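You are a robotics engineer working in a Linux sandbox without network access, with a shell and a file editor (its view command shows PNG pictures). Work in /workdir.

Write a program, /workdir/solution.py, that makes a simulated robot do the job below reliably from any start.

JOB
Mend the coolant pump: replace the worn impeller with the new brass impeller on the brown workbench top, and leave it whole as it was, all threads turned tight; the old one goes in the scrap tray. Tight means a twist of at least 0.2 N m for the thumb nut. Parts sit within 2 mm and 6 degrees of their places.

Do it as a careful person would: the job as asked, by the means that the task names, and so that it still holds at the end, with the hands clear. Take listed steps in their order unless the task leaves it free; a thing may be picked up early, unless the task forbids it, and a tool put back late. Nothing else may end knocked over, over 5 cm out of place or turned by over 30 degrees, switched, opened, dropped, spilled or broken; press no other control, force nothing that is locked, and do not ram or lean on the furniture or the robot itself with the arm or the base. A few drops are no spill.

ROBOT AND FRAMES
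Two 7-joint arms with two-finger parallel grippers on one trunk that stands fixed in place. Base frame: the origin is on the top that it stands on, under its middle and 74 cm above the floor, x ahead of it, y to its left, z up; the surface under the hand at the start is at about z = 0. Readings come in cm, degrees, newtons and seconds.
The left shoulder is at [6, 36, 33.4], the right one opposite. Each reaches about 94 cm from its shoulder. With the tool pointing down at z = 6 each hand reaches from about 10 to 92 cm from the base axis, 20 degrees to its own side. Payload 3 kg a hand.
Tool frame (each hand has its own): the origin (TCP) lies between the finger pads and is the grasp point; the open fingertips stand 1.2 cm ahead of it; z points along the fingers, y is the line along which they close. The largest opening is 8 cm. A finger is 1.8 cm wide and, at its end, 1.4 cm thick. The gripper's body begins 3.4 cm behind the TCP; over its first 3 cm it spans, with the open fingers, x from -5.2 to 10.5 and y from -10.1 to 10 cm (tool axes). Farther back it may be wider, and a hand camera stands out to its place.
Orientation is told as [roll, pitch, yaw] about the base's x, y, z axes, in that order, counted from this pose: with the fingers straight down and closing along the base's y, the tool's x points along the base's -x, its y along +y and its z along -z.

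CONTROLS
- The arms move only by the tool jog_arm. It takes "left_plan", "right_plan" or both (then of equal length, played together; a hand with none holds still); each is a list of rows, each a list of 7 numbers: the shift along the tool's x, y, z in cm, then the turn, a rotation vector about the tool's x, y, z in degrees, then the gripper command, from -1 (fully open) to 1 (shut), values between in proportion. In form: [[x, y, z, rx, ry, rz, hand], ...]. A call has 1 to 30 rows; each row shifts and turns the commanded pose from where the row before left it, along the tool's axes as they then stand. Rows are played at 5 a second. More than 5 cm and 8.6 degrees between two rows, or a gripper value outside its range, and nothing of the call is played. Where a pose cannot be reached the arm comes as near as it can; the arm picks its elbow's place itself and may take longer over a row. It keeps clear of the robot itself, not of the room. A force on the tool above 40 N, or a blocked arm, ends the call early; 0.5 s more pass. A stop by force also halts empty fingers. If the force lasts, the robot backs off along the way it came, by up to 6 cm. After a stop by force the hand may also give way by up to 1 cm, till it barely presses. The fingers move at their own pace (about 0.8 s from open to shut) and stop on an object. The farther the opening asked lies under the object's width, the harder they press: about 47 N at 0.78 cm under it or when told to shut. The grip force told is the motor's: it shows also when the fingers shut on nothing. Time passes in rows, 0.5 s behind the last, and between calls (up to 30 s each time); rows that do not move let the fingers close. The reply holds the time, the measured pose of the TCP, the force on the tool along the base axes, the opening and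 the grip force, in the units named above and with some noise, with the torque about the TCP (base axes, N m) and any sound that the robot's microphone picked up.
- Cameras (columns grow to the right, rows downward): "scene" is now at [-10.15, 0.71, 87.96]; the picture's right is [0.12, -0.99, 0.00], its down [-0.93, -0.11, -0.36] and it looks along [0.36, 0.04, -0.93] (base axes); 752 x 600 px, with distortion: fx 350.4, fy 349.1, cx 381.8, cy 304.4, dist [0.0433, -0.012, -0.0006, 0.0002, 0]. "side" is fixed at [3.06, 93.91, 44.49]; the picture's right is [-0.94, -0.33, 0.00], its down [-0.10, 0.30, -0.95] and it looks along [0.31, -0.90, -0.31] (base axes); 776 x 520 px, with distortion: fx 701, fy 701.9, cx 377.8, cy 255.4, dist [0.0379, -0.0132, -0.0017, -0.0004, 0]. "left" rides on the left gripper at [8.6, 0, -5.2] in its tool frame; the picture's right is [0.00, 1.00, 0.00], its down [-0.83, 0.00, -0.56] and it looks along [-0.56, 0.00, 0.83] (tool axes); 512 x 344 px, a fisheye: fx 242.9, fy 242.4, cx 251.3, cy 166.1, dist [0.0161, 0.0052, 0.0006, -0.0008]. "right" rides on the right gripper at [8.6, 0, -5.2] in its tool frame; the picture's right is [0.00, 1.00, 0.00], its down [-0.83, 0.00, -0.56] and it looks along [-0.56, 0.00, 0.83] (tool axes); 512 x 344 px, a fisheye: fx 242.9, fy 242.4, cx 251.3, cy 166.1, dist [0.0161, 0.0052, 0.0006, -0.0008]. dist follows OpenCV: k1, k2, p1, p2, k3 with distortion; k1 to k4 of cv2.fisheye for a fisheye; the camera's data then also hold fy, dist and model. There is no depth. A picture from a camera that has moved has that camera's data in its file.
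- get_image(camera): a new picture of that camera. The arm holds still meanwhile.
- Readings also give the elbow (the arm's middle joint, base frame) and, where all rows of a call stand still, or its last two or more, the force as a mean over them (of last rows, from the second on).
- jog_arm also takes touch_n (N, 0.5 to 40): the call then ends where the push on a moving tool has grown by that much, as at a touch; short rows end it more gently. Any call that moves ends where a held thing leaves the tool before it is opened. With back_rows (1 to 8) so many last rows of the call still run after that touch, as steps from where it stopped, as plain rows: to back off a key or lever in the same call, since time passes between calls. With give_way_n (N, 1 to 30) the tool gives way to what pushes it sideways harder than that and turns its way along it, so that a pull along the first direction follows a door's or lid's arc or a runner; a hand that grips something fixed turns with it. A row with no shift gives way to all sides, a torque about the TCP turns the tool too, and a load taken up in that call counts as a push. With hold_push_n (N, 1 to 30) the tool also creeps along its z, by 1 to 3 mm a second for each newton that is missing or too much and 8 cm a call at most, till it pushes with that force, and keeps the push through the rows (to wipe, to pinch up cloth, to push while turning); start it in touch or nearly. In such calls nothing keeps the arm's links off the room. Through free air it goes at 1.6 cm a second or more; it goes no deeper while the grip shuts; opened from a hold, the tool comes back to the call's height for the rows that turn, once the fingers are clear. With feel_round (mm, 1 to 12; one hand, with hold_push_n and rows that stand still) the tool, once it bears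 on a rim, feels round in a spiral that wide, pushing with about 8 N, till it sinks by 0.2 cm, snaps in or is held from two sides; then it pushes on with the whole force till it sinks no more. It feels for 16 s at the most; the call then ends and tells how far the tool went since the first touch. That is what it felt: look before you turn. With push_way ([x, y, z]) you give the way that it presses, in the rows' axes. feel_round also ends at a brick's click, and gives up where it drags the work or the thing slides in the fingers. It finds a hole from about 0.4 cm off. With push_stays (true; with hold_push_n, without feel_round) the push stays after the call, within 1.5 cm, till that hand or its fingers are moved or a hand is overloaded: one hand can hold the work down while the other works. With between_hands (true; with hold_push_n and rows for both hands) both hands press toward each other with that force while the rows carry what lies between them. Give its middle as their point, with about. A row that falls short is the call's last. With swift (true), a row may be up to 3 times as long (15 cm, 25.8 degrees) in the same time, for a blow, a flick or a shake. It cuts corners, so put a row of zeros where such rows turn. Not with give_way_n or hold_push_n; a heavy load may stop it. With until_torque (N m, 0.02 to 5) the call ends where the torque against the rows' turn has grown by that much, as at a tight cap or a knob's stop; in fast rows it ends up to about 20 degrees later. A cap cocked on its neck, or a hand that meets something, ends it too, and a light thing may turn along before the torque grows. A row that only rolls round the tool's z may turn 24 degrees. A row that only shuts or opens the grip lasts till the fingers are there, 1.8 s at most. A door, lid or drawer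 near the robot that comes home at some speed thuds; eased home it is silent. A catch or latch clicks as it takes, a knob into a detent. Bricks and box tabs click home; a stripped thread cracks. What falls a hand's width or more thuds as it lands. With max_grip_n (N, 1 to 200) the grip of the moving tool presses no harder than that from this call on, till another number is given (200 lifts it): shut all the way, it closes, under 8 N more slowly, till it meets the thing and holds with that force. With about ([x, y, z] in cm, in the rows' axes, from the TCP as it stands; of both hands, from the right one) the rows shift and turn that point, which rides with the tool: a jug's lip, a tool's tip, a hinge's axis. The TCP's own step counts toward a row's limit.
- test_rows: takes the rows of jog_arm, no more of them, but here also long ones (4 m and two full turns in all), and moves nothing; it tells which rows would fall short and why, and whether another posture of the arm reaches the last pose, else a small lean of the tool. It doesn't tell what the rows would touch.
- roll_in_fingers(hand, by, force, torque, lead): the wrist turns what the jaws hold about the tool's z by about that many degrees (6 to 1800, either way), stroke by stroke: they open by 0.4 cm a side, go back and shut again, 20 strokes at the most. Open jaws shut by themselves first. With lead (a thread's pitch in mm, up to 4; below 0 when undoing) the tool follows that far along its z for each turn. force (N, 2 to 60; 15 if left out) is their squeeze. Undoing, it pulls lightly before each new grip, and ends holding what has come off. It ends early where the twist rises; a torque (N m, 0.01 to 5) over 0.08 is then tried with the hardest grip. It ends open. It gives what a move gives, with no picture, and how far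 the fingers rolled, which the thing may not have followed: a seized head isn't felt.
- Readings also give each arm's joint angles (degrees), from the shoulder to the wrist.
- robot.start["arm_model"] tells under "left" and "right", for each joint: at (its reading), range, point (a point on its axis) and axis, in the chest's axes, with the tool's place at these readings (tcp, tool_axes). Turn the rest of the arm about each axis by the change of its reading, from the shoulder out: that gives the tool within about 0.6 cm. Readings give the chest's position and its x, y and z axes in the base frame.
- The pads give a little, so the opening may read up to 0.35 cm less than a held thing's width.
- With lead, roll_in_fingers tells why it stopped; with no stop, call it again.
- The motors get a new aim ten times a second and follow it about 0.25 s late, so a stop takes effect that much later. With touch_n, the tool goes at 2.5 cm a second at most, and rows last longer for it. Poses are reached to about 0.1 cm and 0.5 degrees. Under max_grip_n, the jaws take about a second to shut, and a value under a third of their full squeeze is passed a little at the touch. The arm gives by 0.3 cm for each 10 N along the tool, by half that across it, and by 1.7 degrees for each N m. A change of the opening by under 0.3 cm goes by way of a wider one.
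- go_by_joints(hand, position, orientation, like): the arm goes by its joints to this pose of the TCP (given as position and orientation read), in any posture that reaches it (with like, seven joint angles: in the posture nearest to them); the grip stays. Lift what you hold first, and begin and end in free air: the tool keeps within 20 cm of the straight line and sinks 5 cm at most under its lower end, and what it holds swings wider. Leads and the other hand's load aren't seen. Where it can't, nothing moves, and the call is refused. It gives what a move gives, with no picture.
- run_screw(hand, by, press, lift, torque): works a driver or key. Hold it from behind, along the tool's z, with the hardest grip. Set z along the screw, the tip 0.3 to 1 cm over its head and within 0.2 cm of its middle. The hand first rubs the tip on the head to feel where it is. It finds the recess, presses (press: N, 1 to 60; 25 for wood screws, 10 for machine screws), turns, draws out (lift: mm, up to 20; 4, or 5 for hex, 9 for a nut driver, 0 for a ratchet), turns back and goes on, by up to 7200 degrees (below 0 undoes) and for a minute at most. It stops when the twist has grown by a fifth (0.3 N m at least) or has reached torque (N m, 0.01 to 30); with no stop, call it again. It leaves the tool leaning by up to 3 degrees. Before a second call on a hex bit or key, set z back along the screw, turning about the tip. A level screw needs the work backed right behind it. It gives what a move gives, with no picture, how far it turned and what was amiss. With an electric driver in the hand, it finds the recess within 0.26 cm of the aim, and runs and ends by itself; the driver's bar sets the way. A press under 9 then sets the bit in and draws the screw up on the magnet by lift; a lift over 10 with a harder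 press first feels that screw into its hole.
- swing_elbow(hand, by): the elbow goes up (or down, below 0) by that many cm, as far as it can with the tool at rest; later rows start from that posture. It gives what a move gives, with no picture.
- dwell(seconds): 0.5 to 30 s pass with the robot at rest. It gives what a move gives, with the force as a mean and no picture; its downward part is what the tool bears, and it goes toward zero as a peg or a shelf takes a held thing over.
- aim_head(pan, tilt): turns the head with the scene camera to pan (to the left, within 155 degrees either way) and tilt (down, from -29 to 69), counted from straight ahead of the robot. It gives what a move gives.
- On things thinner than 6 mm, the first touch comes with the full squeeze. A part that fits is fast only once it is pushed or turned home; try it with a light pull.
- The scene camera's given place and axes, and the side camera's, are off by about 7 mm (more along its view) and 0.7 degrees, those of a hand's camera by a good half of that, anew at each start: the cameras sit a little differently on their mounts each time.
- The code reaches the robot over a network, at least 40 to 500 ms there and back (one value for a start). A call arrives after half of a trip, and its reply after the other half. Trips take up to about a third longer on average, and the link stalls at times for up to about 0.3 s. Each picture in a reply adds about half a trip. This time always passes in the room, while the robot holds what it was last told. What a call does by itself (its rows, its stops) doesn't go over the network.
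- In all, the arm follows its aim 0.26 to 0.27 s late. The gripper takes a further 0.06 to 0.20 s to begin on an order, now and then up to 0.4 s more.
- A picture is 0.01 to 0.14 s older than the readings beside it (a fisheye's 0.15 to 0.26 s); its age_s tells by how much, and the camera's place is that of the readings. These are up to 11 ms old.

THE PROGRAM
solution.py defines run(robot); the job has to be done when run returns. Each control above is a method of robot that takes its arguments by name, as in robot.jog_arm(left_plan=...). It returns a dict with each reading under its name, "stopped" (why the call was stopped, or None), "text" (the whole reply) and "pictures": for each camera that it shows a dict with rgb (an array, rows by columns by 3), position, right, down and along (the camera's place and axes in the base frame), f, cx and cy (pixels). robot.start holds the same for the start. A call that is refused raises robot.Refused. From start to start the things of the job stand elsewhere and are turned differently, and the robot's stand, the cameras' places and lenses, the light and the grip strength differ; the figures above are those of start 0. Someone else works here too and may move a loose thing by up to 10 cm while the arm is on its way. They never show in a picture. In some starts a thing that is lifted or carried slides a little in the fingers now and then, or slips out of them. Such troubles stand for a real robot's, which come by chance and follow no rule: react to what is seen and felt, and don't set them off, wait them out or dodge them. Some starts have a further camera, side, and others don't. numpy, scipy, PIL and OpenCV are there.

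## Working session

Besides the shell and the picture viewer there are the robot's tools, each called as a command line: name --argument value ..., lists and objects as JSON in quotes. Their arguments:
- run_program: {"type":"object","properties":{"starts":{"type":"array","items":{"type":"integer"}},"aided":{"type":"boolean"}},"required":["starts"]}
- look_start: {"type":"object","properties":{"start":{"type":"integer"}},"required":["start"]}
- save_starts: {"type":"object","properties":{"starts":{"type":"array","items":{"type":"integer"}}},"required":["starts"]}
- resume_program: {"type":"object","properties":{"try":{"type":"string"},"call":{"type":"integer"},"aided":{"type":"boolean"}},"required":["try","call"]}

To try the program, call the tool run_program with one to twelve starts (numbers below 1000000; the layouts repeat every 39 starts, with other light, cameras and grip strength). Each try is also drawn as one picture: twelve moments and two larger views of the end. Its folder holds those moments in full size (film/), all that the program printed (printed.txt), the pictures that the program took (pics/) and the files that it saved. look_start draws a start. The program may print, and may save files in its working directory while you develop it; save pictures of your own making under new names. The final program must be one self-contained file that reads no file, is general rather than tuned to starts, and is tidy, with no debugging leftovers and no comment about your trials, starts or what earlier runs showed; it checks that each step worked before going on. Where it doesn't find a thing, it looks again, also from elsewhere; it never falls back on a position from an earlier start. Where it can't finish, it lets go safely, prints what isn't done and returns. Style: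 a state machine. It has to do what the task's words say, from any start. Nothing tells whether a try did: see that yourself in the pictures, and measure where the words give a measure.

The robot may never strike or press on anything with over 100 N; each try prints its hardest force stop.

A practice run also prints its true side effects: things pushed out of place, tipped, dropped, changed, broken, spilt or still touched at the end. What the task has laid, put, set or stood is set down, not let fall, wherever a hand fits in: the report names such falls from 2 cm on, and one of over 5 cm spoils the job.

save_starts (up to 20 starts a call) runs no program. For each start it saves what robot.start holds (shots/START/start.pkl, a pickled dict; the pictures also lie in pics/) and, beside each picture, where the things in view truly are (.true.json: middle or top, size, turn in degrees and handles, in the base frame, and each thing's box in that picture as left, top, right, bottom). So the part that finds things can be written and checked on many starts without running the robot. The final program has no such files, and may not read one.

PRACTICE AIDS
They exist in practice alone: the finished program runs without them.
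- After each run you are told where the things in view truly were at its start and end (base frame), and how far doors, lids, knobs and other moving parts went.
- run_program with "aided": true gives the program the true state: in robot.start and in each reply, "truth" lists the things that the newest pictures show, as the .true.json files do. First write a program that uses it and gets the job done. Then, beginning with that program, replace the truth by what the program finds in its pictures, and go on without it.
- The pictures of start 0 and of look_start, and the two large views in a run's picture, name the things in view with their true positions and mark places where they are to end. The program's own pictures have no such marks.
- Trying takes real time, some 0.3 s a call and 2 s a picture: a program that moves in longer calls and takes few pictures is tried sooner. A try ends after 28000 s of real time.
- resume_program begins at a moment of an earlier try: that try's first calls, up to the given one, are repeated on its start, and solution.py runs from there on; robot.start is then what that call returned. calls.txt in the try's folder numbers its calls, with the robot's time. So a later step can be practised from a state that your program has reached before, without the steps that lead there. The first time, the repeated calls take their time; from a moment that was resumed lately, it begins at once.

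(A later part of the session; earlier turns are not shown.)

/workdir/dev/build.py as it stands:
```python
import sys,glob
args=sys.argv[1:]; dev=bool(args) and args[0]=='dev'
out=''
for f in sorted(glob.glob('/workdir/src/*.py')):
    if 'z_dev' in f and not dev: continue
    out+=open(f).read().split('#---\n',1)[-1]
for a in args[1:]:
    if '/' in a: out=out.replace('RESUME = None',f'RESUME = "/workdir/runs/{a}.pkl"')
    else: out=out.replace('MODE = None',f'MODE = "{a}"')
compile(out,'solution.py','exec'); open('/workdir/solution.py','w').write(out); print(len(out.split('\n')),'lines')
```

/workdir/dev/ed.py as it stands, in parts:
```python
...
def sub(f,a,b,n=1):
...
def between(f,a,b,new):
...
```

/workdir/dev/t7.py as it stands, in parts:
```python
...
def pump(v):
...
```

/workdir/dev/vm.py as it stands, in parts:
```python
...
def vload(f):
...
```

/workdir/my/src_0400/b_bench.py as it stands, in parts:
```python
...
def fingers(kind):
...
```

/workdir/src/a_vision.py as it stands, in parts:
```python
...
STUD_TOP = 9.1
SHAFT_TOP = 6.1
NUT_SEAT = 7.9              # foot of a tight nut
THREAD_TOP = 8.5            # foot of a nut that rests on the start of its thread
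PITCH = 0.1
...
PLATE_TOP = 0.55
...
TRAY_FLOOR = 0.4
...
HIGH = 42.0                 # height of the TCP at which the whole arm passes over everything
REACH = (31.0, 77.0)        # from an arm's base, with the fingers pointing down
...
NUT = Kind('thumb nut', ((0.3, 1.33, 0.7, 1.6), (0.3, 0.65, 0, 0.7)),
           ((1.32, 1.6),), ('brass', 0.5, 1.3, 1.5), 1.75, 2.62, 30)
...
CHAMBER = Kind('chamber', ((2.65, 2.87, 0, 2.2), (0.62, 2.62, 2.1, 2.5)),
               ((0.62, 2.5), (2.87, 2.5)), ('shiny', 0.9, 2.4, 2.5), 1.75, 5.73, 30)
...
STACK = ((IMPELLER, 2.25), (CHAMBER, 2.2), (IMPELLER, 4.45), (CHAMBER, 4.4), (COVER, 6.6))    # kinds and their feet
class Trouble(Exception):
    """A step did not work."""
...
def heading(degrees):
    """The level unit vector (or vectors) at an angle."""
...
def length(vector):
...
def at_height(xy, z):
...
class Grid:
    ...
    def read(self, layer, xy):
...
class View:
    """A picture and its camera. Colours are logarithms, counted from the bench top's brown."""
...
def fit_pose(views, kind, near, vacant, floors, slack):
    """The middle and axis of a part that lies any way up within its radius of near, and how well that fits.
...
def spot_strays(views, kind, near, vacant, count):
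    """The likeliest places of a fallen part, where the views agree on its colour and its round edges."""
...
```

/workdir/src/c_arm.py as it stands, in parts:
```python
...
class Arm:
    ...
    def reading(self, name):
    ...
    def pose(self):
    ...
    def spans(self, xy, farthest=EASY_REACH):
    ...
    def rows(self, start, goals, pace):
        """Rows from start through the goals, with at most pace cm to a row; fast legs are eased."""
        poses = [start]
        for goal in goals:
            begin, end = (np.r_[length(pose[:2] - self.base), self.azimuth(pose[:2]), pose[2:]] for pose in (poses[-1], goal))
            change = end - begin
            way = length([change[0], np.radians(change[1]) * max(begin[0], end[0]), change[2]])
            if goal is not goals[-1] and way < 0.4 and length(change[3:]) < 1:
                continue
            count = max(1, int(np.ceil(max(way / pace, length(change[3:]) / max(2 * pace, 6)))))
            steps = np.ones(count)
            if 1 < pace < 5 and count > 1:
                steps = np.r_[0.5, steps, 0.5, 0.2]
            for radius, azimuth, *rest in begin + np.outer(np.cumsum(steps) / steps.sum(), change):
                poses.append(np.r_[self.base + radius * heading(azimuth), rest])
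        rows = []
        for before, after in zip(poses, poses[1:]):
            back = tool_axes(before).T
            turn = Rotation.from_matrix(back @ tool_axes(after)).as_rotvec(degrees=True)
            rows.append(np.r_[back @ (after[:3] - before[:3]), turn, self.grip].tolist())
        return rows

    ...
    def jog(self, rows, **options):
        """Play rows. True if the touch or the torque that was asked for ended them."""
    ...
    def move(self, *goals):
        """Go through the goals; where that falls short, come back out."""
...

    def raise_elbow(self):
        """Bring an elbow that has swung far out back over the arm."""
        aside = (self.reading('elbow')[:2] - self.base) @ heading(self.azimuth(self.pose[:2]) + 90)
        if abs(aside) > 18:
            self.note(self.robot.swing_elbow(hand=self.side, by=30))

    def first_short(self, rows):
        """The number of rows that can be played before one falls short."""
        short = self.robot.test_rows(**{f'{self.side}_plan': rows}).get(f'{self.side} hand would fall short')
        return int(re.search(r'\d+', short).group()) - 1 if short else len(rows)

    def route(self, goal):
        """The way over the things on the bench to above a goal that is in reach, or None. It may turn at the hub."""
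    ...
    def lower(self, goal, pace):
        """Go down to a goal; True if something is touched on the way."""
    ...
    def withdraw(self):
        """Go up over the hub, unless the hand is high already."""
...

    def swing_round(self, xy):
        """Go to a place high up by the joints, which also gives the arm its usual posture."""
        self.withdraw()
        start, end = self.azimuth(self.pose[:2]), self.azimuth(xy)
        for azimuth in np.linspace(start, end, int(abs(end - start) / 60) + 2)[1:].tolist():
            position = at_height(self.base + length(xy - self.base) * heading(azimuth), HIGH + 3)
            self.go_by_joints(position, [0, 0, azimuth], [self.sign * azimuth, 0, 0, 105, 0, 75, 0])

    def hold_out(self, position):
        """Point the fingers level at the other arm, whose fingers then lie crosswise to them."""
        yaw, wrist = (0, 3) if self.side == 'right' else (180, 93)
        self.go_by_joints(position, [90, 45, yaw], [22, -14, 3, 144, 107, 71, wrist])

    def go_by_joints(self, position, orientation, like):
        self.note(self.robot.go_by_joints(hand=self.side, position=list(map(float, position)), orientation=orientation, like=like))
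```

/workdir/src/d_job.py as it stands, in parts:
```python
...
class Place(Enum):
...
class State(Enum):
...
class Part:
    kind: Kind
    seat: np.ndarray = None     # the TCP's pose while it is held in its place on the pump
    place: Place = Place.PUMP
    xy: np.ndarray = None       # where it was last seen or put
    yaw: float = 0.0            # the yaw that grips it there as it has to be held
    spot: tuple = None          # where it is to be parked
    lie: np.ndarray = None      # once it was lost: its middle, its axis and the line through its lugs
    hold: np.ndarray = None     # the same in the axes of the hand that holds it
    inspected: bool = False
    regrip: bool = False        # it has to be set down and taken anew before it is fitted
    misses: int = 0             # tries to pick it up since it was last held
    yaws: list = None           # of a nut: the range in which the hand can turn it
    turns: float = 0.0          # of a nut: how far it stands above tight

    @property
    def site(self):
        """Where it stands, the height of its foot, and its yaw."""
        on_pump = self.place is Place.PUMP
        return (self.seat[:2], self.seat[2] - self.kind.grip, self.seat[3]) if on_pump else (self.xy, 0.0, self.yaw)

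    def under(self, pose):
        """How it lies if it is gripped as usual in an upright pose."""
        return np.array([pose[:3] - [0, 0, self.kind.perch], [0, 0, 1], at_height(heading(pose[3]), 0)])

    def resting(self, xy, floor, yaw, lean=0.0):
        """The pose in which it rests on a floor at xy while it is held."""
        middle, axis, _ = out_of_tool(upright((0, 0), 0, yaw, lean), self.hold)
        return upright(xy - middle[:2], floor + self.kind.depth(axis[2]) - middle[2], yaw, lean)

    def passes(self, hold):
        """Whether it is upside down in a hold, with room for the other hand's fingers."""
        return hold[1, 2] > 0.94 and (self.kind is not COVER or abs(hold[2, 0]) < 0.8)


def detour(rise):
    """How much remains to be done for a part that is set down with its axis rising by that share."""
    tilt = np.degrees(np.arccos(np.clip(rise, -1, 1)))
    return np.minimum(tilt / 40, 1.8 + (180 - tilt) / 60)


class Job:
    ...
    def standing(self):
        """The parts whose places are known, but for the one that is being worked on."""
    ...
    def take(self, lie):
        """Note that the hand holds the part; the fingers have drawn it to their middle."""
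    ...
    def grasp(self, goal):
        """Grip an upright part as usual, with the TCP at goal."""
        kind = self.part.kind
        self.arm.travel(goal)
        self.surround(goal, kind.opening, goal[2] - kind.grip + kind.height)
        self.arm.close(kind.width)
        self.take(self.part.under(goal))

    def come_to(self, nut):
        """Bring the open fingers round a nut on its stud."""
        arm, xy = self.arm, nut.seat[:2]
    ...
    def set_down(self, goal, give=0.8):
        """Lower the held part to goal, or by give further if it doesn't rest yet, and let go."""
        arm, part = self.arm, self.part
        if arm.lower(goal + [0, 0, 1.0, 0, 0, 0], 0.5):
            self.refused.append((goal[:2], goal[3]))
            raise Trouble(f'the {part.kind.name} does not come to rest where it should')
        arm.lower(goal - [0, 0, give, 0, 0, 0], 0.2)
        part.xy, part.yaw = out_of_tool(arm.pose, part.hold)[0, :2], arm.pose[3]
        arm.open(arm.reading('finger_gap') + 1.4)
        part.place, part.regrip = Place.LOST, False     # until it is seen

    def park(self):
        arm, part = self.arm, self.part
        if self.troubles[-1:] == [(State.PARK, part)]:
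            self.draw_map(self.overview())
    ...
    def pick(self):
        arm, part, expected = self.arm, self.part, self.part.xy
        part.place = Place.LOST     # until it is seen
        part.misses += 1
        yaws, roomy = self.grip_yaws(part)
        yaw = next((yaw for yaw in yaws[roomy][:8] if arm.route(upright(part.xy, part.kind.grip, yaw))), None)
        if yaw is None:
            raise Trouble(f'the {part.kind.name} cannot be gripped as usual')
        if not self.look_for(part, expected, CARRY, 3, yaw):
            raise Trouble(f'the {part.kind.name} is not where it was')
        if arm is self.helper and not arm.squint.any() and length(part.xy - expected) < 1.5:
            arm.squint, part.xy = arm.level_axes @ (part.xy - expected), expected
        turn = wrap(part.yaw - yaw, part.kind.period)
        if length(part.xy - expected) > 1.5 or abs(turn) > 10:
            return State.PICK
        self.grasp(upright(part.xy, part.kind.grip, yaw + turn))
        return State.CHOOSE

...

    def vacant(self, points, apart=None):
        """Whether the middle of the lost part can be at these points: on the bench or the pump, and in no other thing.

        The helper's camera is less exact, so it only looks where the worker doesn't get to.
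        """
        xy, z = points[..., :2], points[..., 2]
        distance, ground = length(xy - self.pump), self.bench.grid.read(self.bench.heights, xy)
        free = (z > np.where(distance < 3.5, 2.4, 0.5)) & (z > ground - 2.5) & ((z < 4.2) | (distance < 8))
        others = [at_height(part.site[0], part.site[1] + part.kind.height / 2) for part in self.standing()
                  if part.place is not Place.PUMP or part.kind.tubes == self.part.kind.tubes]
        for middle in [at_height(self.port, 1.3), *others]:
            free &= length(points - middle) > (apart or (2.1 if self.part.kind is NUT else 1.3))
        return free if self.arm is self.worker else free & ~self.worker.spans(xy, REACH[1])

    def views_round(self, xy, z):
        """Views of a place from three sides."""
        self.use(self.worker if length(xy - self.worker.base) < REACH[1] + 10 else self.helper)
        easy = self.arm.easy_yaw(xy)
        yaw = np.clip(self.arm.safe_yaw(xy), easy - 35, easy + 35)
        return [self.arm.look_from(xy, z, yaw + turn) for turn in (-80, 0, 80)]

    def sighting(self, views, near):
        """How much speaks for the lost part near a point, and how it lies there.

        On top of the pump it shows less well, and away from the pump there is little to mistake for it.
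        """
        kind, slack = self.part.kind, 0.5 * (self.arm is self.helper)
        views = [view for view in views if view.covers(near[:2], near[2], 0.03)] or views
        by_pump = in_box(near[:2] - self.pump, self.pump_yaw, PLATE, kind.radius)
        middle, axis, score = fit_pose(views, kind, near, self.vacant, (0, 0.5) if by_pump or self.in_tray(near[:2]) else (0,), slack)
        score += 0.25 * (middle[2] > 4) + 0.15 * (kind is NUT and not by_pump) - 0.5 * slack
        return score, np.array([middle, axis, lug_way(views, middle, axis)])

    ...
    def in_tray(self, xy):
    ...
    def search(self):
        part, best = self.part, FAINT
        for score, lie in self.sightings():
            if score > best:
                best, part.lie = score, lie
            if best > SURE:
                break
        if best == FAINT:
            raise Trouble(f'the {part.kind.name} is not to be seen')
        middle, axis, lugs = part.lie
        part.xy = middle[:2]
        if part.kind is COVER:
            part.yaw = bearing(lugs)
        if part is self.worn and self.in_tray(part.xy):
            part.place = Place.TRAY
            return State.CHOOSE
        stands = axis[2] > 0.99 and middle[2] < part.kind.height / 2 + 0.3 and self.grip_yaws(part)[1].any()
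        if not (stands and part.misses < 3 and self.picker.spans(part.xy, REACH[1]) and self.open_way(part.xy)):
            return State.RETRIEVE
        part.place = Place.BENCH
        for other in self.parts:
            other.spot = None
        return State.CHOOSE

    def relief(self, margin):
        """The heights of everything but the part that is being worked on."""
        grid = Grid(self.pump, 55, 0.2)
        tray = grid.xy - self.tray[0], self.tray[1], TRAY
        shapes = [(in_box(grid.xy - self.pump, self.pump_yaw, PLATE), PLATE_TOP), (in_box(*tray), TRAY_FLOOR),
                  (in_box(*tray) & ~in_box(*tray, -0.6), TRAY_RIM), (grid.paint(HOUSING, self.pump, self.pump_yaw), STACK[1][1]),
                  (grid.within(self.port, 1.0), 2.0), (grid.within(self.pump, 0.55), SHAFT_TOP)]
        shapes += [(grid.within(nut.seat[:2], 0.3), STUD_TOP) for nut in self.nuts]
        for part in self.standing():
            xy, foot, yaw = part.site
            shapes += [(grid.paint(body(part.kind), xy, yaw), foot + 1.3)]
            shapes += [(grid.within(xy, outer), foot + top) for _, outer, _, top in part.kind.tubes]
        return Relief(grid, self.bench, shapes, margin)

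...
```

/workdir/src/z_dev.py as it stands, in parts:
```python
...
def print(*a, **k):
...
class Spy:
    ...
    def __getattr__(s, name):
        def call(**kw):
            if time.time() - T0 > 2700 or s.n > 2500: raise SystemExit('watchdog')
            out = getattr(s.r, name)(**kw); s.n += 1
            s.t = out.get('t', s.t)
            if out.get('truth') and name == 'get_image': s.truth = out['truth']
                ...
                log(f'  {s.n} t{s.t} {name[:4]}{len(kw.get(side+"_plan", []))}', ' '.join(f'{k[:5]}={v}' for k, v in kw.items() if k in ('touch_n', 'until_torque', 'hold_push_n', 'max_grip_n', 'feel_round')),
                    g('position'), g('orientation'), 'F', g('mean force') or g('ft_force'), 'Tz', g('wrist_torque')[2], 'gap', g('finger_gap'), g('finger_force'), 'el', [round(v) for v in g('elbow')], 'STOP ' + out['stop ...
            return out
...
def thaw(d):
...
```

```bash
cd /workdir/dev; cat > /tmp/e5.py <<'E'
from ed import *
between(A,'''    def raise_elbow(self):''','''    def first_short(self, rows):''','')
sub(A,'''        for goal in goals:
            way = self.route(goal)
            if way:
                self.move(*way)
                self.raise_elbow()
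''','''        self.unwind()
        for goal in goals:
            way = self.route(goal)
            if way:
                self.move(*way)
''')
between(A,'''    def swing_round(self, xy):''','''    def hold_out(self''','''    def swing_round(self, xy):
        self.withdraw()
        self.reset_at(xy)

    def unwind(self):
        """Give the arm its usual posture again if the elbow has swung far out or the upper arm has twisted round."""
        aside = (self.reading('elbow')[:2] - self.base) @ heading(self.azimuth(self.pose[:2]) + 90)
        if self.pose[2] < HIGH - 1 and (abs(aside) > 22 or abs(self.reading('joint angles')[2]) > 95):
            self.jog(self.rows(self.pose, [np.r_[self.pose[:2], HIGH, self.pose[3:]]], 3))
            self.reset_at(self.hub)

    def reset_at(self, xy):
        """From high up, go to above a place by the joints, in the arm's usual posture."""
        start, end = self.azimuth(self.pose[:2]), self.azimuth(xy)
        for azimuth in np.linspace(start, end, int(abs(end - start) / 60) + 2)[1:].tolist():
            position = at_height(self.base + length(xy - self.base) * heading(azimuth), HIGH + 3)
            self.go_by_joints(position, [0, 0, azimuth], [self.sign * azimuth, 0, 0, 105, 0, 75, 0])

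''')
between(J,'''    def vacant(self, points''','''    def views_round(self''','''    @property
    def summit(self):
        """The height at which the next part comes to rest on the pump."""
        feet = [foot for part, (_, foot) in zip(self.stack, STACK) if part.place is not Place.PUMP]
        return min(feet, default=NUT_SEAT)

    def vacant(self, points, apart=1.3):
        """Whether the middle of the lost part can be at these points: on the bench or the pump, and in no other thing.

        The helper's camera is less exact, so it only looks where the worker doesn't get to.
        """
        kind, xy, z = self.part.kind, points[..., :2], points[..., 2]
        distance, ground = length(xy - self.pump), self.bench.grid.read(self.bench.heights, xy)
        lowest = np.select([distance < 2, distance < 3.5], [self.summit, HOUSING_TOP], 0.0) + kind.height / 2 - 0.3
        free = (z > lowest) & (z > ground - 2.5) & ((z < 4.2) | (distance < 8))
        free &= length(points - at_height(self.port, 1.3)) > 2.1
        for part in self.standing():
            place, foot, _ = part.site
            offset = points - at_height(place, foot + part.kind.height / 2)
            if part.kind.tubes == kind.tubes and (kind is NUT or part.place is not Place.PUMP):
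                free &= (length(offset[..., :2]) > kind.radius + 0.8) | (abs(offset[..., 2]) > 3.5)
            if part.place is not Place.PUMP:
                free &= length(offset) > apart
        return free if self.arm is self.worker else free & ~self.worker.spans(xy, REACH[1])

''')
sub(J,'''        middle, axis, score = fit_pose(views, kind, near, self.vacant, (0, 0.5) if by_pump or self.in_tray(near[:2]) else (0,), slack)
''','''        floors = (0, PLATE_TOP, HOUSING_TOP, self.summit, THREAD_TOP) if by_pump else (TRAY_FLOOR * self.in_tray(near[:2]),)
        middle, axis, score = fit_pose(views, kind, near, self.vacant, floors, slack)
''')
sub(J,"self.pump_yaw), STACK[1][1]),","self.pump_yaw), HOUSING_TOP),")
sub(V,"SHAFT_TOP = 6.1\n","SHAFT_TOP = 6.1\nHOUSING_TOP = 2.2\n")
sub(J,'''        stands = axis[2] > 0.99 and''','''        if part.kind is not NUT and part.seat is not None and part.misses < 2 and axis[2] > 0.98:
            if length(middle - part.under(part.seat)[0]) < 0.5:
                part.misses += 1
                return State.LIFT_OFF
        stands = axis[2] > 0.99 and''')
sub(J,'''        self.take(self.part.under(goal))

''','''        self.take(self.part.under(goal))
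        self.part.regrip = False

''')
sub(J,'''        """Lower the held part to goal, or by give further if it doesn't rest yet, and let go."""
        arm, part = self.arm, self.part
        if arm.lower(goal + [0, 0, 1.0, 0, 0, 0], 0.5):
            self.refused.append((goal[:2], goal[3]))
            raise Trouble(f'the {part.kind.name} does not come to rest where it should')
        arm.lower(goal - [0, 0, give, 0, 0, 0], 0.2)
''','''        """Lower the held part to goal, or by give further if it doesn't rest yet, and let go.

        One that touches down early in two places has slid down in the fingers.
        """
        arm, part = self.arm, self.part
        early = arm.pose[2] - goal[2] if arm.lower(goal + [0, 0, 1.0, 0, 0, 0], 0.5) else 0.0
        if early and not (early < 2.5 and abs(early - part.sag) < 0.5):
            part.sag = early
            self.refused.append((goal[:2], goal[3]))
            raise Trouble(f'the {part.kind.name} does not come to rest where it should')
        if not early:
            arm.lower(goal - [0, 0, give, 0, 0, 0], 0.2)
''')
sub(J,'''    inspected: bool = False
''','''    sag: float = 0.0            # by how much it last touched down too early
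    inspected: bool = False
''')
sub(J,"        part.place, part.regrip = Place.LOST, False     # until it is seen","        part.place = Place.LOST     # until it is seen")
sub(Z,'''[round(v) for v in g('elbow')],''','''[round(v) for v in g('elbow')], 'J', [round(v) for v in g('joint angles')[:3]],''')
E
PYTHONPATH=. python /tmp/e5.py; grep -n "regrip" ../src/d_job.py; cat > t30.py <<'E'
from t22 import *
r='/workdir/runs/033_start13'; j=thaw(r+'/s0205.pkl'); j.part.place=Place.LOST
np.set_printoptions(precision=2,suppress=True)
for ns,near in (((209,213,217),None),((234,238,242),[22.6,-19.8,3.5])):
    V=[View(d['pic'],d['mount']) for d in (vload(f"{r}/v{n:04d}.pkl") for n in ns)]
    for p in [np.array(near)] if near else spot_strays(V,CHAMBER,j.pump,j.vacant,5):
        s,l=j.sighting(V,p); print(p,round(s,2),l[0],l[1])
E
python t30.py
```

```text
50:    regrip: bool = False        # it has to be set down and taken anew before it is fitted
294:        if part.place is Place.HAND and part.regrip and goal is not State.SCRAP:
327:        self.part.regrip = False
534:        part.regrip = True
550:        part.place, part.regrip = Place.PUMP, False
756:                part.regrip = True
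[ 22.43 -19.86   4.5 ] 1.11 [ 22.43 -19.86   3.24] [0. 0. 1.]
[26.23 -5.46  2.7 ] 0.39 [27.31 -5.64  2.52] [ 0.09 -0.49  0.87]
[-1.97  4.94  3.5 ] 0.4 [0.54 4.4  2.78] [ 0.77  0.   -0.64]
[-4.37  7.14  1.55] 0.24 [-1.5   5.17  2.63] [ 0.77  0.   -0.64]
[ 23.23 -19.06   8.5 ] 0.31 [ 22.51 -19.78   6.53] [0.48 0.6  0.64]
[ 22.6 -19.8   3.5] 1.25 [ 22.6  -19.98   3.5 ] [0. 0. 1.]
```

```bash
cd /workdir; python dev/build.py dev
```

```text
1894 lines
```

run_program --starts '[13,17,44,46,47,49,50,51,53,55,57,58]' --aided true

```text
start 13: the program ran to its end; ended at 472 s after 365 calls; force stops 0; side effects: none; picture: runs/034_start13/film.png
truly, at the start (base frame, cm): brass impeller middle [9.9, 0.1, 0.9], turned 84.0 degrees; stage chamber middle [22.5, -20.0, 3.5], turned -90.0 degrees; stage chamber middle [22.5, -20.0, 5.6], turned -90.0 degrees; suction cover middle [22.5, -20.0, 7.9], turned -90.0 degrees; thumb nut middle [22.5, -14.8, 8.7], turned -90.0 degrees; thumb nut middle [22.5, -25.2, 8.7], turned -90.0 degrees; scrap top [24.6, -38.9, 0.4], turned -79.0 degrees; pump leaflet middle [55.6, -16.4, 13.3], turned -104.0 degrees; scrap tray middle [24.6, -38.9, 1.5], turned -79.0 degrees; electric motor middle [59.5, -54.8, 5.6], turned -110.0 degrees; water pump pliers middle [62.9, 29.9, 0.8], turned -98.0 degrees
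truly, at the end (base frame, cm): brass impeller middle [9.9, 0.1, 0.9], turned 84.0 degrees; stage chamber middle [36.0, -9.9, 1.3], turned -70.0 degrees; brass impeller middle [35.9, -17.9, 0.9], turned -10.0 degrees; stage chamber middle [18.0, -4.9, 1.3], turned -10.0 degrees; suction cover middle [27.1, -4.9, 1.3], turned -135.0 degrees; thumb nut middle [34.0, 3.0, 0.8], turned -72.0 degrees; thumb nut middle [27.1, 2.0, 0.8], turned 50.0 degrees; worn impeller middle [24.2, -36.4, 1.3], turned 172.0 degrees; scrap top [24.6, -38.9, 0.4], turned -79.0 degrees; scrap tray middle [24.6, -38.9, 1.5], turned -79.0 degrees; pump leaflet middle [55.6, -16.4, 13.3], turned -104.0 degrees; electric motor middle [59.5, -54.8, 5.6], turned -110.0 degrees
pick: the impeller cannot be gripped as usual
search: the left hand does not reach [  22.  -16.   42. -103.]
search: the left hand does not reach [  22.  -16.   42. -103.]
search: the left hand does not reach [  22.  -16.   42. -103.]
search: the left hand does not reach [  22.  -16.   42. -103.]
search: the left hand does not reach [  22.  -16.   42. -103.]
Not done: the impeller is not on the pump; the chamber is not on the pump; the cover is not on the pump; the thumb nut is not on the pump; the thumb nuts are not known to be tight.

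start 17: the program ran to its end; ended at 1403 s after 643 calls; force stops 0; side effects: none; picture: runs/034_start17/film.png
truly, at the start (base frame, cm): brass impeller middle [13.3, -1.9, 0.9], turned 54.0 degrees; stage chamber middle [27.5, -15.0, 3.5], turned -90.0 degrees; stage chamber middle [27.5, -15.0, 5.6], turned -90.0 degrees; suction cover middle [27.5, -15.0, 7.9], turned -90.0 degrees; thumb nut middle [27.5, -9.8, 8.7], turned -90.0 degrees; thumb nut middle [27.5, -20.2, 8.7], turned -90.0 degrees; scrap top [36.8, -37.3, 0.4], turned -116.0 degrees; pump leaflet middle [62.0, -9.0, 13.3], turned -90.0 degrees; electric motor middle [64.5, -49.8, 5.6], turned -110.0 degrees; scrap tray middle [36.8, -37.3, 1.5], turned -116.0 degrees
truly, at the end (base frame, cm): brass impeller middle [27.5, -15.0, 3.1], turned 90.0 degrees; stage chamber middle [27.5, -15.0, 3.5], turned -91.0 degrees; stage chamber middle [27.5, -15.0, 5.6], turned -90.0 degrees; suction cover middle [27.5, -14.9, 7.9], turned -90.0 degrees; thumb nut middle [27.5, -9.8, 8.7], turned 53.0 degrees; thumb nut middle [27.5, -20.2, 8.6], turned -171.0 degrees; worn impeller middle [38.5, -36.7, 1.3], turned 32.0 degrees; scrap top [36.9, -37.3, 0.4], turned -116.0 degrees
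pick: the impeller cannot be gripped as usual
fit: the chamber stays 0.2 cm above its seat
fit: the chamber stays 0.3 cm above its seat
The pump is mended, and the worn impeller lies in the scrap tray.

start 44: the program ran to its end; ended at 859 s after 423 calls; force stops 0; side effects: none; picture: runs/034_start44/film.png
truly, at the start (base frame, cm): brass impeller middle [26.5, -0.6, 0.9], turned -44.0 degrees; stage chamber middle [27.5, -15.0, 3.5], turned -90.0 degrees; stage chamber middle [27.5, -15.0, 5.6], turned -90.0 degrees; suction cover middle [27.5, -15.0, 7.9], turned -90.0 degrees; thumb nut middle [27.5, -9.8, 8.7], turned -90.0 degrees; thumb nut middle [27.5, -20.2, 8.7], turned -90.0 degrees; scrap top [31.7, -35.8, 0.4], turned -122.0 degrees; pump leaflet middle [59.1, -17.3, 13.3], turned -96.0 degrees; scrap tray middle [31.7, -35.8, 1.5], turned -122.0 degrees; electric motor middle [64.5, -49.8, 5.6], turned -110.0 degrees
truly, at the end (base frame, cm): brass impeller middle [27.5, -15.0, 3.1], turned -90.0 degrees; stage chamber middle [27.5, -15.0, 3.4], turned -90.0 degrees; stage chamber middle [27.5, -15.0, 5.6], turned -91.0 degrees; suction cover middle [27.6, -15.0, 7.9], turned -90.0 degrees; thumb nut middle [27.5, -9.8, 8.7], turned 36.0 degrees; thumb nut middle [27.5, -20.2, 8.7], turned -62.0 degrees; worn impeller middle [31.7, -33.9, 1.3], turned -65.0 degrees; scrap top [31.8, -35.9, 0.4], turned -122.0 degrees
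The pump is mended, and the worn impeller lies in the scrap tray.

start 46: the program ran to its end; ended at 1063 s after 715 calls; force stops 0; side effects: none; picture: runs/034_start46/film.png
truly, at the start (base frame, cm): brass impeller middle [9.7, -12.1, 0.9], turned 138.0 degrees; stage chamber middle [22.5, -10.0, 3.5], turned -90.0 degrees; stage chamber middle [22.5, -10.0, 5.6], turned -90.0 degrees; suction cover middle [22.5, -10.0, 7.9], turned -90.0 degrees; thumb nut middle [22.5, -4.8, 8.7], turned -90.0 degrees; thumb nut middle [22.5, -15.2, 8.7], turned -90.0 degrees; scrap top [26.9, -37.5, 0.4], turned -72.0 degrees; pump leaflet middle [56.8, -1.4, 13.3], turned -78.0 degrees; scrap tray middle [26.9, -37.5, 1.5], turned -72.0 degrees; electric motor middle [59.5, -44.8, 5.6], turned -110.0 degrees
truly, at the end (base frame, cm): brass impeller middle [22.5, -10.0, 3.1], turned 90.0 degrees; stage chamber middle [22.5, -10.0, 3.5], turned -90.0 degrees; stage chamber middle [22.5, -10.0, 5.6], turned -90.0 degrees; suction cover middle [22.6, -10.0, 7.9], turned -90.0 degrees; thumb nut middle [22.5, -4.8, 8.7], turned 29.0 degrees; thumb nut middle [22.5, -15.2, 8.6], turned -153.0 degrees; worn impeller middle [26.4, -35.2, 1.3], turned -150.0 degrees; scrap top [26.9, -37.5, 0.4], turned -72.0 degrees
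pick: the fingers shut to 0.0 cm instead of 1.86 cm
pick: the impeller cannot be gripped as usual
The pump is mended, and the worn impeller lies in the scrap tray.

start 47: the program ran to its end; ended at 1052 s after 506 calls; force stops 0; side effects: none; picture: runs/034_start47/film.png
truly, at the start (base frame, cm): brass impeller middle [16.1, -14.2, 0.9], turned -172.0 degrees; stage chamber middle [30.0, -19.5, 3.5], turned -45.0 degrees; stage chamber middle [30.0, -19.5, 5.6], turned -45.0 degrees; suction cover middle [30.0, -19.5, 7.9], turned -45.0 degrees; thumb nut middle [26.4, -15.8, 8.7], turned -45.0 degrees; thumb nut middle [33.7, -23.1, 8.7], turned -45.0 degrees; scrap top [43.7, -40.2, 0.4], turned -18.0 degrees; pump leaflet middle [43.4, 3.3, 13.3], turned -35.0 degrees; scrap tray middle [43.7, -40.2, 1.5], turned -18.0 degrees; electric motor middle [80.8, -17.9, 5.6], turned -65.0 degrees
truly, at the end (base frame, cm): brass impeller middle [30.0, -19.4, 3.1], turned 132.0 degrees; stage chamber middle [30.1, -19.5, 3.5], turned -41.0 degrees; stage chamber middle [30.1, -19.5, 5.6], turned -45.0 degrees; suction cover middle [30.1, -19.4, 7.9], turned -45.0 degrees; thumb nut middle [26.4, -15.8, 8.7], turned -22.0 degrees; thumb nut middle [33.7, -23.1, 8.7], turned 154.0 degrees; worn impeller middle [43.5, -40.4, 1.3], turned 58.0 degrees; scrap top [43.7, -40.2, 0.4], turned -19.0 degrees; pump leaflet middle [43.4, 3.3, 13.3], turned -35.0 degrees
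fit: the thumb nut stays 0.6 cm above its seat
The pump is mended, and the worn impeller lies in the scrap tray.

start 49: the program ran to its end; ended at 1167 s after 537 calls; force stops 0; side effects: none; picture: runs/034_start49/film.png
truly, at the start (base frame, cm): brass impeller middle [10.6, -5.3, 0.9], turned -42.0 degrees; stage chamber middle [30.0, -19.5, 3.5], turned -45.0 degrees; stage chamber middle [30.0, -19.5, 5.6], turned -45.0 degrees; suction cover middle [30.0, -19.5, 7.9], turned -45.0 degrees; thumb nut middle [26.4, -15.8, 8.7], turned -45.0 degrees; thumb nut middle [33.7, -23.1, 8.7], turned -45.0 degrees; scrap top [43.1, -37.7, 0.4], turned -17.0 degrees; scrap tray middle [43.1, -37.7, 1.5], turned -17.0 degrees; pump leaflet middle [43.7, 5.4, 13.3], turned -28.0 degrees; electric motor middle [80.8, -17.9, 5.6], turned -65.0 degrees
truly, at the end (base frame, cm): brass impeller middle [30.1, -19.4, 3.1], turned 15.0 degrees; stage chamber middle [30.0, -19.5, 3.5], turned -45.0 degrees; stage chamber middle [30.1, -19.5, 5.6], turned -45.0 degrees; suction cover middle [30.1, -19.4, 7.9], turned -45.0 degrees; thumb nut middle [26.4, -15.8, 8.7], turned 19.0 degrees; thumb nut middle [33.7, -23.1, 8.7], turned -30.0 degrees; worn impeller middle [42.8, -37.3, 1.3], turned -148.0 degrees; scrap top [43.1, -37.7, 0.4], turned -17.0 degrees; pump leaflet middle [43.7, 5.4, 13.3], turned -28.0 degrees
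pick: the impeller cannot be gripped as usual
The pump is mended, and the worn impeller lies in the scrap tray.

start 50: the program ran to its end; ended at 968 s after 485 calls; force stops 0; side effects: none; picture: runs/034_start50/film.png
truly, at the start (base frame, cm): brass impeller middle [36.1, 3.4, 0.9], turned -98.0 degrees; stage chamber middle [27.5, -15.0, 3.5], turned -90.0 degrees; stage chamber middle [27.5, -15.0, 5.6], turned -90.0 degrees; suction cover middle [27.5, -15.0, 7.9], turned -90.0 degrees; thumb nut middle [27.5, -9.8, 8.7], turned -90.0 degrees; thumb nut middle [27.5, -20.2, 8.7], turned -90.0 degrees; scrap top [26.8, -38.7, 0.4], turned -55.0 degrees; pump leaflet middle [54.9, -15.4, 13.3], turned -101.0 degrees; scrap tray middle [26.8, -38.7, 1.5], turned -55.0 degrees
truly, at the end (base frame, cm): brass impeller middle [27.5, -15.0, 3.1], turned 150.0 degrees; stage chamber middle [27.5, -15.0, 3.4], turned -90.0 degrees; stage chamber middle [27.5, -15.0, 5.6], turned -90.0 degrees; suction cover middle [27.5, -15.0, 7.9], turned -91.0 degrees; thumb nut middle [27.5, -9.8, 8.7], turned -81.0 degrees; thumb nut middle [27.5, -20.2, 8.7], turned -145.0 degrees; worn impeller middle [25.9, -36.1, 1.3], turned -153.0 degrees; scrap top [26.8, -38.7, 0.4], turned -55.0 degrees
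tighten: a thumb nut still turned
The pump is mended, and the worn impeller lies in the scrap tray.

start 51: the program ran to its end; ended at 934 s after 452 calls; force stops 0; side effects: none; picture: runs/034_start51/film.png
truly, at the start (base frame, cm): brass impeller middle [15.6, -0.6, 0.9], turned 118.0 degrees; stage chamber middle [27.5, -20.0, 3.5], turned -90.0 degrees; stage chamber middle [27.5, -20.0, 5.6], turned -90.0 degrees; suction cover middle [27.5, -20.0, 7.9], turned -90.0 degrees; thumb nut middle [27.5, -14.8, 8.7], turned -90.0 degrees; thumb nut middle [27.5, -25.2, 8.7], turned -90.0 degrees; scrap top [45.8, -47.4, 0.4], turned -66.0 degrees; pump leaflet middle [58.7, -10.5, 13.3], turned -78.0 degrees; scrap tray middle [45.8, -47.4, 1.5], turned -66.0 degrees; electric motor middle [64.5, -54.8, 5.6], turned -110.0 degrees
truly, at the end (base frame, cm): brass impeller middle [27.5, -20.0, 3.1], turned 149.0 degrees; stage chamber middle [27.5, -20.0, 3.4], turned -91.0 degrees; stage chamber middle [27.5, -20.0, 5.6], turned -90.0 degrees; suction cover middle [27.5, -20.0, 7.9], turned -90.0 degrees; thumb nut middle [27.5, -14.8, 8.7], turned 63.0 degrees; thumb nut middle [27.5, -25.2, 8.7], turned 152.0 degrees; worn impeller middle [45.9, -47.6, 1.3], turned -12.0 degrees; scrap top [45.8, -47.4, 0.4], turned -66.0 degrees
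The pump is mended, and the worn impeller lies in the scrap tray.

start 53: the program ran to its end; ended at 2452 s after 1484 calls; force stops 0; side effects: pu nut on the floor; picture: runs/034_start53/film.png
truly, at the start (base frame, cm): brass impeller middle [27.2, 5.2, 0.9], turned 146.0 degrees; stage chamber middle [27.5, -15.0, 3.5], turned -90.0 degrees; stage chamber middle [27.5, -15.0, 5.6], turned -90.0 degrees; suction cover middle [27.5, -15.0, 7.9], turned -90.0 degrees; thumb nut middle [27.5, -9.8, 8.7], turned -90.0 degrees; thumb nut middle [27.5, -20.2, 8.7], turned -90.0 degrees; scrap top [29.8, -38.6, 0.4], turned -88.0 degrees; pump leaflet middle [55.5, -3.1, 13.3], turned -103.0 degrees; scrap tray middle [29.8, -38.6, 1.5], turned -88.0 degrees; electric motor middle [64.5, -49.8, 5.6], turned -110.0 degrees; duct tape middle [67.0, -71.0, 2.4], turned -90.0 degrees
truly, at the end (base frame, cm): brass impeller middle [27.5, -15.0, 3.1], turned 30.0 degrees; stage chamber middle [27.5, -15.0, 3.5], turned -89.0 degrees; stage chamber middle [27.5, -15.0, 5.7], turned -89.0 degrees; suction cover middle [27.5, -15.0, 7.9], turned -90.0 degrees; thumb nut middle [32.1, -3.0, 0.8], turned -69.0 degrees; thumb nut middle [-10.0, 120.9, -72.6], turned -64.0 degrees; worn impeller middle [28.8, -36.1, 1.3], turned -67.0 degrees; scrap top [29.8, -38.6, 0.4], turned -88.0 degrees; pump leaflet middle [55.5, -3.1, 13.3], turned -103.0 degrees; scrap tray middle [29.8, -38.6, 1.5], turned -88.0 degrees
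park: the part has left the fingers
fit: the part has left the fingers
search: the thumb nut is not to be seen
search: the thumb nut is not to be seen
search: the thumb nut is not to be seen
search: the thumb nut is not to be seen
search: the thumb nut is not to be seen
Not done: the thumb nut is not on the pump; the thumb nuts are not known to be tight.

start 55: the program ran to its end; ended at 1136 s after 499 calls; force stops 0; side effects: none; picture: runs/034_start55/film.png
truly, at the start (base frame, cm): brass impeller middle [15.6, -13.2, 0.9], turned -164.0 degrees; stage chamber middle [30.0, -19.5, 3.5], turned -45.0 degrees; stage chamber middle [30.0, -19.5, 5.6], turned -45.0 degrees; suction cover middle [30.0, -19.5, 7.9], turned -45.0 degrees; thumb nut middle [26.4, -15.8, 8.7], turned -45.0 degrees; thumb nut middle [33.7, -23.1, 8.7], turned -45.0 degrees; scrap top [52.2, -39.7, 0.4], turned -77.0 degrees; pump leaflet middle [48.2, 5.8, 13.3], turned -25.0 degrees; scrap tray middle [52.2, -39.7, 1.5], turned -77.0 degrees; electric motor middle [80.8, -17.9, 5.6], turned -65.0 degrees
truly, at the end (base frame, cm): brass impeller middle [30.1, -19.4, 3.1], turned 133.0 degrees; stage chamber middle [30.1, -19.5, 3.5], turned -44.0 degrees; stage chamber middle [30.1, -19.4, 5.6], turned -36.0 degrees; suction cover middle [30.1, -19.4, 7.9], turned -45.0 degrees; thumb nut middle [26.4, -15.8, 8.7], turned 87.0 degrees; thumb nut middle [33.7, -23.1, 8.6], turned 125.0 degrees; worn impeller middle [52.4, -39.5, 1.3], turned 61.0 degrees; scrap top [52.2, -39.7, 0.4], turned -77.0 degrees; pump leaflet middle [48.2, 5.8, 13.3], turned -25.0 degrees
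pick: the fingers shut to 0.0 cm instead of 1.86 cm
The pump is mended, and the worn impeller lies in the scrap tray.

start 57: the program ran to its end; ended at 963 s after 512 calls; force stops 0; side effects: none; picture: runs/034_start57/film.png
truly, at the start (base frame, cm): brass impeller middle [33.1, -5.5, 0.9], turned -106.0 degrees; stage chamber middle [27.5, -20.0, 3.5], turned -90.0 degrees; stage chamber middle [27.5, -20.0, 5.6], turned -90.0 degrees; suction cover middle [27.5, -20.0, 7.9], turned -90.0 degrees; thumb nut middle [27.5, -14.8, 8.7], turned -90.0 degrees; thumb nut middle [27.5, -25.2, 8.7], turned -90.0 degrees; scrap top [33.4, -45.3, 0.4], turned -55.0 degrees; pump leaflet middle [61.6, -15.9, 13.3], turned -94.0 degrees; scrap tray middle [33.4, -45.3, 1.5], turned -55.0 degrees; electric motor middle [64.5, -54.8, 5.6], turned -110.0 degrees
truly, at the end (base frame, cm): brass impeller middle [27.5, -20.0, 3.1], turned -150.0 degrees; stage chamber middle [27.5, -20.0, 3.5], turned -90.0 degrees; stage chamber middle [27.5, -20.0, 5.6], turned -90.0 degrees; suction cover middle [27.5, -20.0, 7.9], turned -91.0 degrees; thumb nut middle [27.5, -14.8, 8.7], turned -19.0 degrees; thumb nut middle [27.5, -25.2, 8.7], turned -165.0 degrees; worn impeller middle [32.8, -42.8, 1.3], turned 173.0 degrees; scrap top [33.4, -45.4, 0.4], turned -55.0 degrees
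pick: the cover is not where it was
tighten: a thumb nut still turned
The pump is mended, and the worn impeller lies in the scrap tray.

start 58: the program ran to its end; ended at 1039 s after 477 calls; force stops 0; side effects: none; picture: runs/034_start58/film.png
truly, at the start (base frame, cm): brass impeller middle [12.6, -12.4, 0.9], turned -44.0 degrees; stage chamber middle [27.5, -20.0, 3.5], turned -90.0 degrees; stage chamber middle [27.5, -20.0, 5.6], turned -90.0 degrees; suction cover middle [27.5, -20.0, 7.9], turned -90.0 degrees; thumb nut middle [27.5, -14.8, 8.7], turned -90.0 degrees; thumb nut middle [27.5, -25.2, 8.7], turned -90.0 degrees; scrap top [36.6, -39.6, 0.4], turned -88.0 degrees; pump leaflet middle [59.0, -9.3, 13.3], turned -86.0 degrees; scrap tray middle [36.6, -39.6, 1.5], turned -88.0 degrees; electric motor middle [64.5, -54.8, 5.6], turned -110.0 degrees
truly, at the end (base frame, cm): brass impeller middle [27.5, -20.0, 3.1], turned -150.0 degrees; stage chamber middle [27.5, -20.0, 3.5], turned -90.0 degrees; stage chamber middle [27.5, -20.0, 5.6], turned -90.0 degrees; suction cover middle [27.5, -20.0, 7.9], turned -91.0 degrees; thumb nut middle [27.5, -14.8, 8.7], turned -72.0 degrees; thumb nut middle [27.5, -25.2, 8.7], turned -179.0 degrees; worn impeller middle [35.4, -36.9, 1.3], turned 176.0 degrees; scrap top [36.5, -39.5, 0.4], turned -88.0 degrees
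tighten: a thumb nut still turned
The pump is mended, and the worn impeller lies in the scrap tray.
```

```bash
cd /workdir; wc -l src/*.py solution.py; ls runs | tail -30; cat dev/build.py; cat dev/ed.py
```

```text
   519 src/a_vision.py
    94 src/b_bench.py
   277 src/c_arm.py
   852 src/d_job.py
   159 src/z_dev.py
  1893 solution.py
  3794 total
031_start29
031_start4
032_start0
032_start11
032_start4
032_start5
033_start0
033_start1
033_start13
033_start15
033_start17
033_start2
033_start29
033_start3
033_start36
033_start38
033_start6
033_start9
034_start13
034_start17
034_start44
034_start46
034_start47
034_start49
034_start50
034_start51
034_start53
034_start55
034_start57
034_start58
import sys,glob
args=sys.argv[1:]; dev=bool(args) and args[0]=='dev'
out=''
for f in sorted(glob.glob('/workdir/src/*.py')):
    if 'z_dev' in f and not dev: continue
    out+=open(f).read().split('#---\n',1)[-1]
for a in args[1:]:
    if '/' in a: out=out.replace('RESUME = None',f'RESUME = "/workdir/runs/{a}.pkl"')
    else: out=out.replace('MODE = None',f'MODE = "{a}"')
compile(out,'solution.py','exec'); open('/workdir/solution.py','w').write(out); print(len(out.split('\n')),'lines')
J='/workdir/src/d_job.py'; A='/workdir/src/c_arm.py'; V='/workdir/src/a_vision.py'; B='/workdir/src/b_bench.py'; Z='/workdir/src/z_dev.py'
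def sub(f,a,b,n=1):
    s=open(f).read(); assert s.count(a)>=1,(f,a); s=s.replace(a,b) if n==0 else s.replace(a,b,n); open(f,'w').write(s)
def between(f,a,b,new):
    s=open(f).read(); i=s.index(a); j=s.index(b,i); open(f,'w').write(s[:i]+new+s[j:])
```

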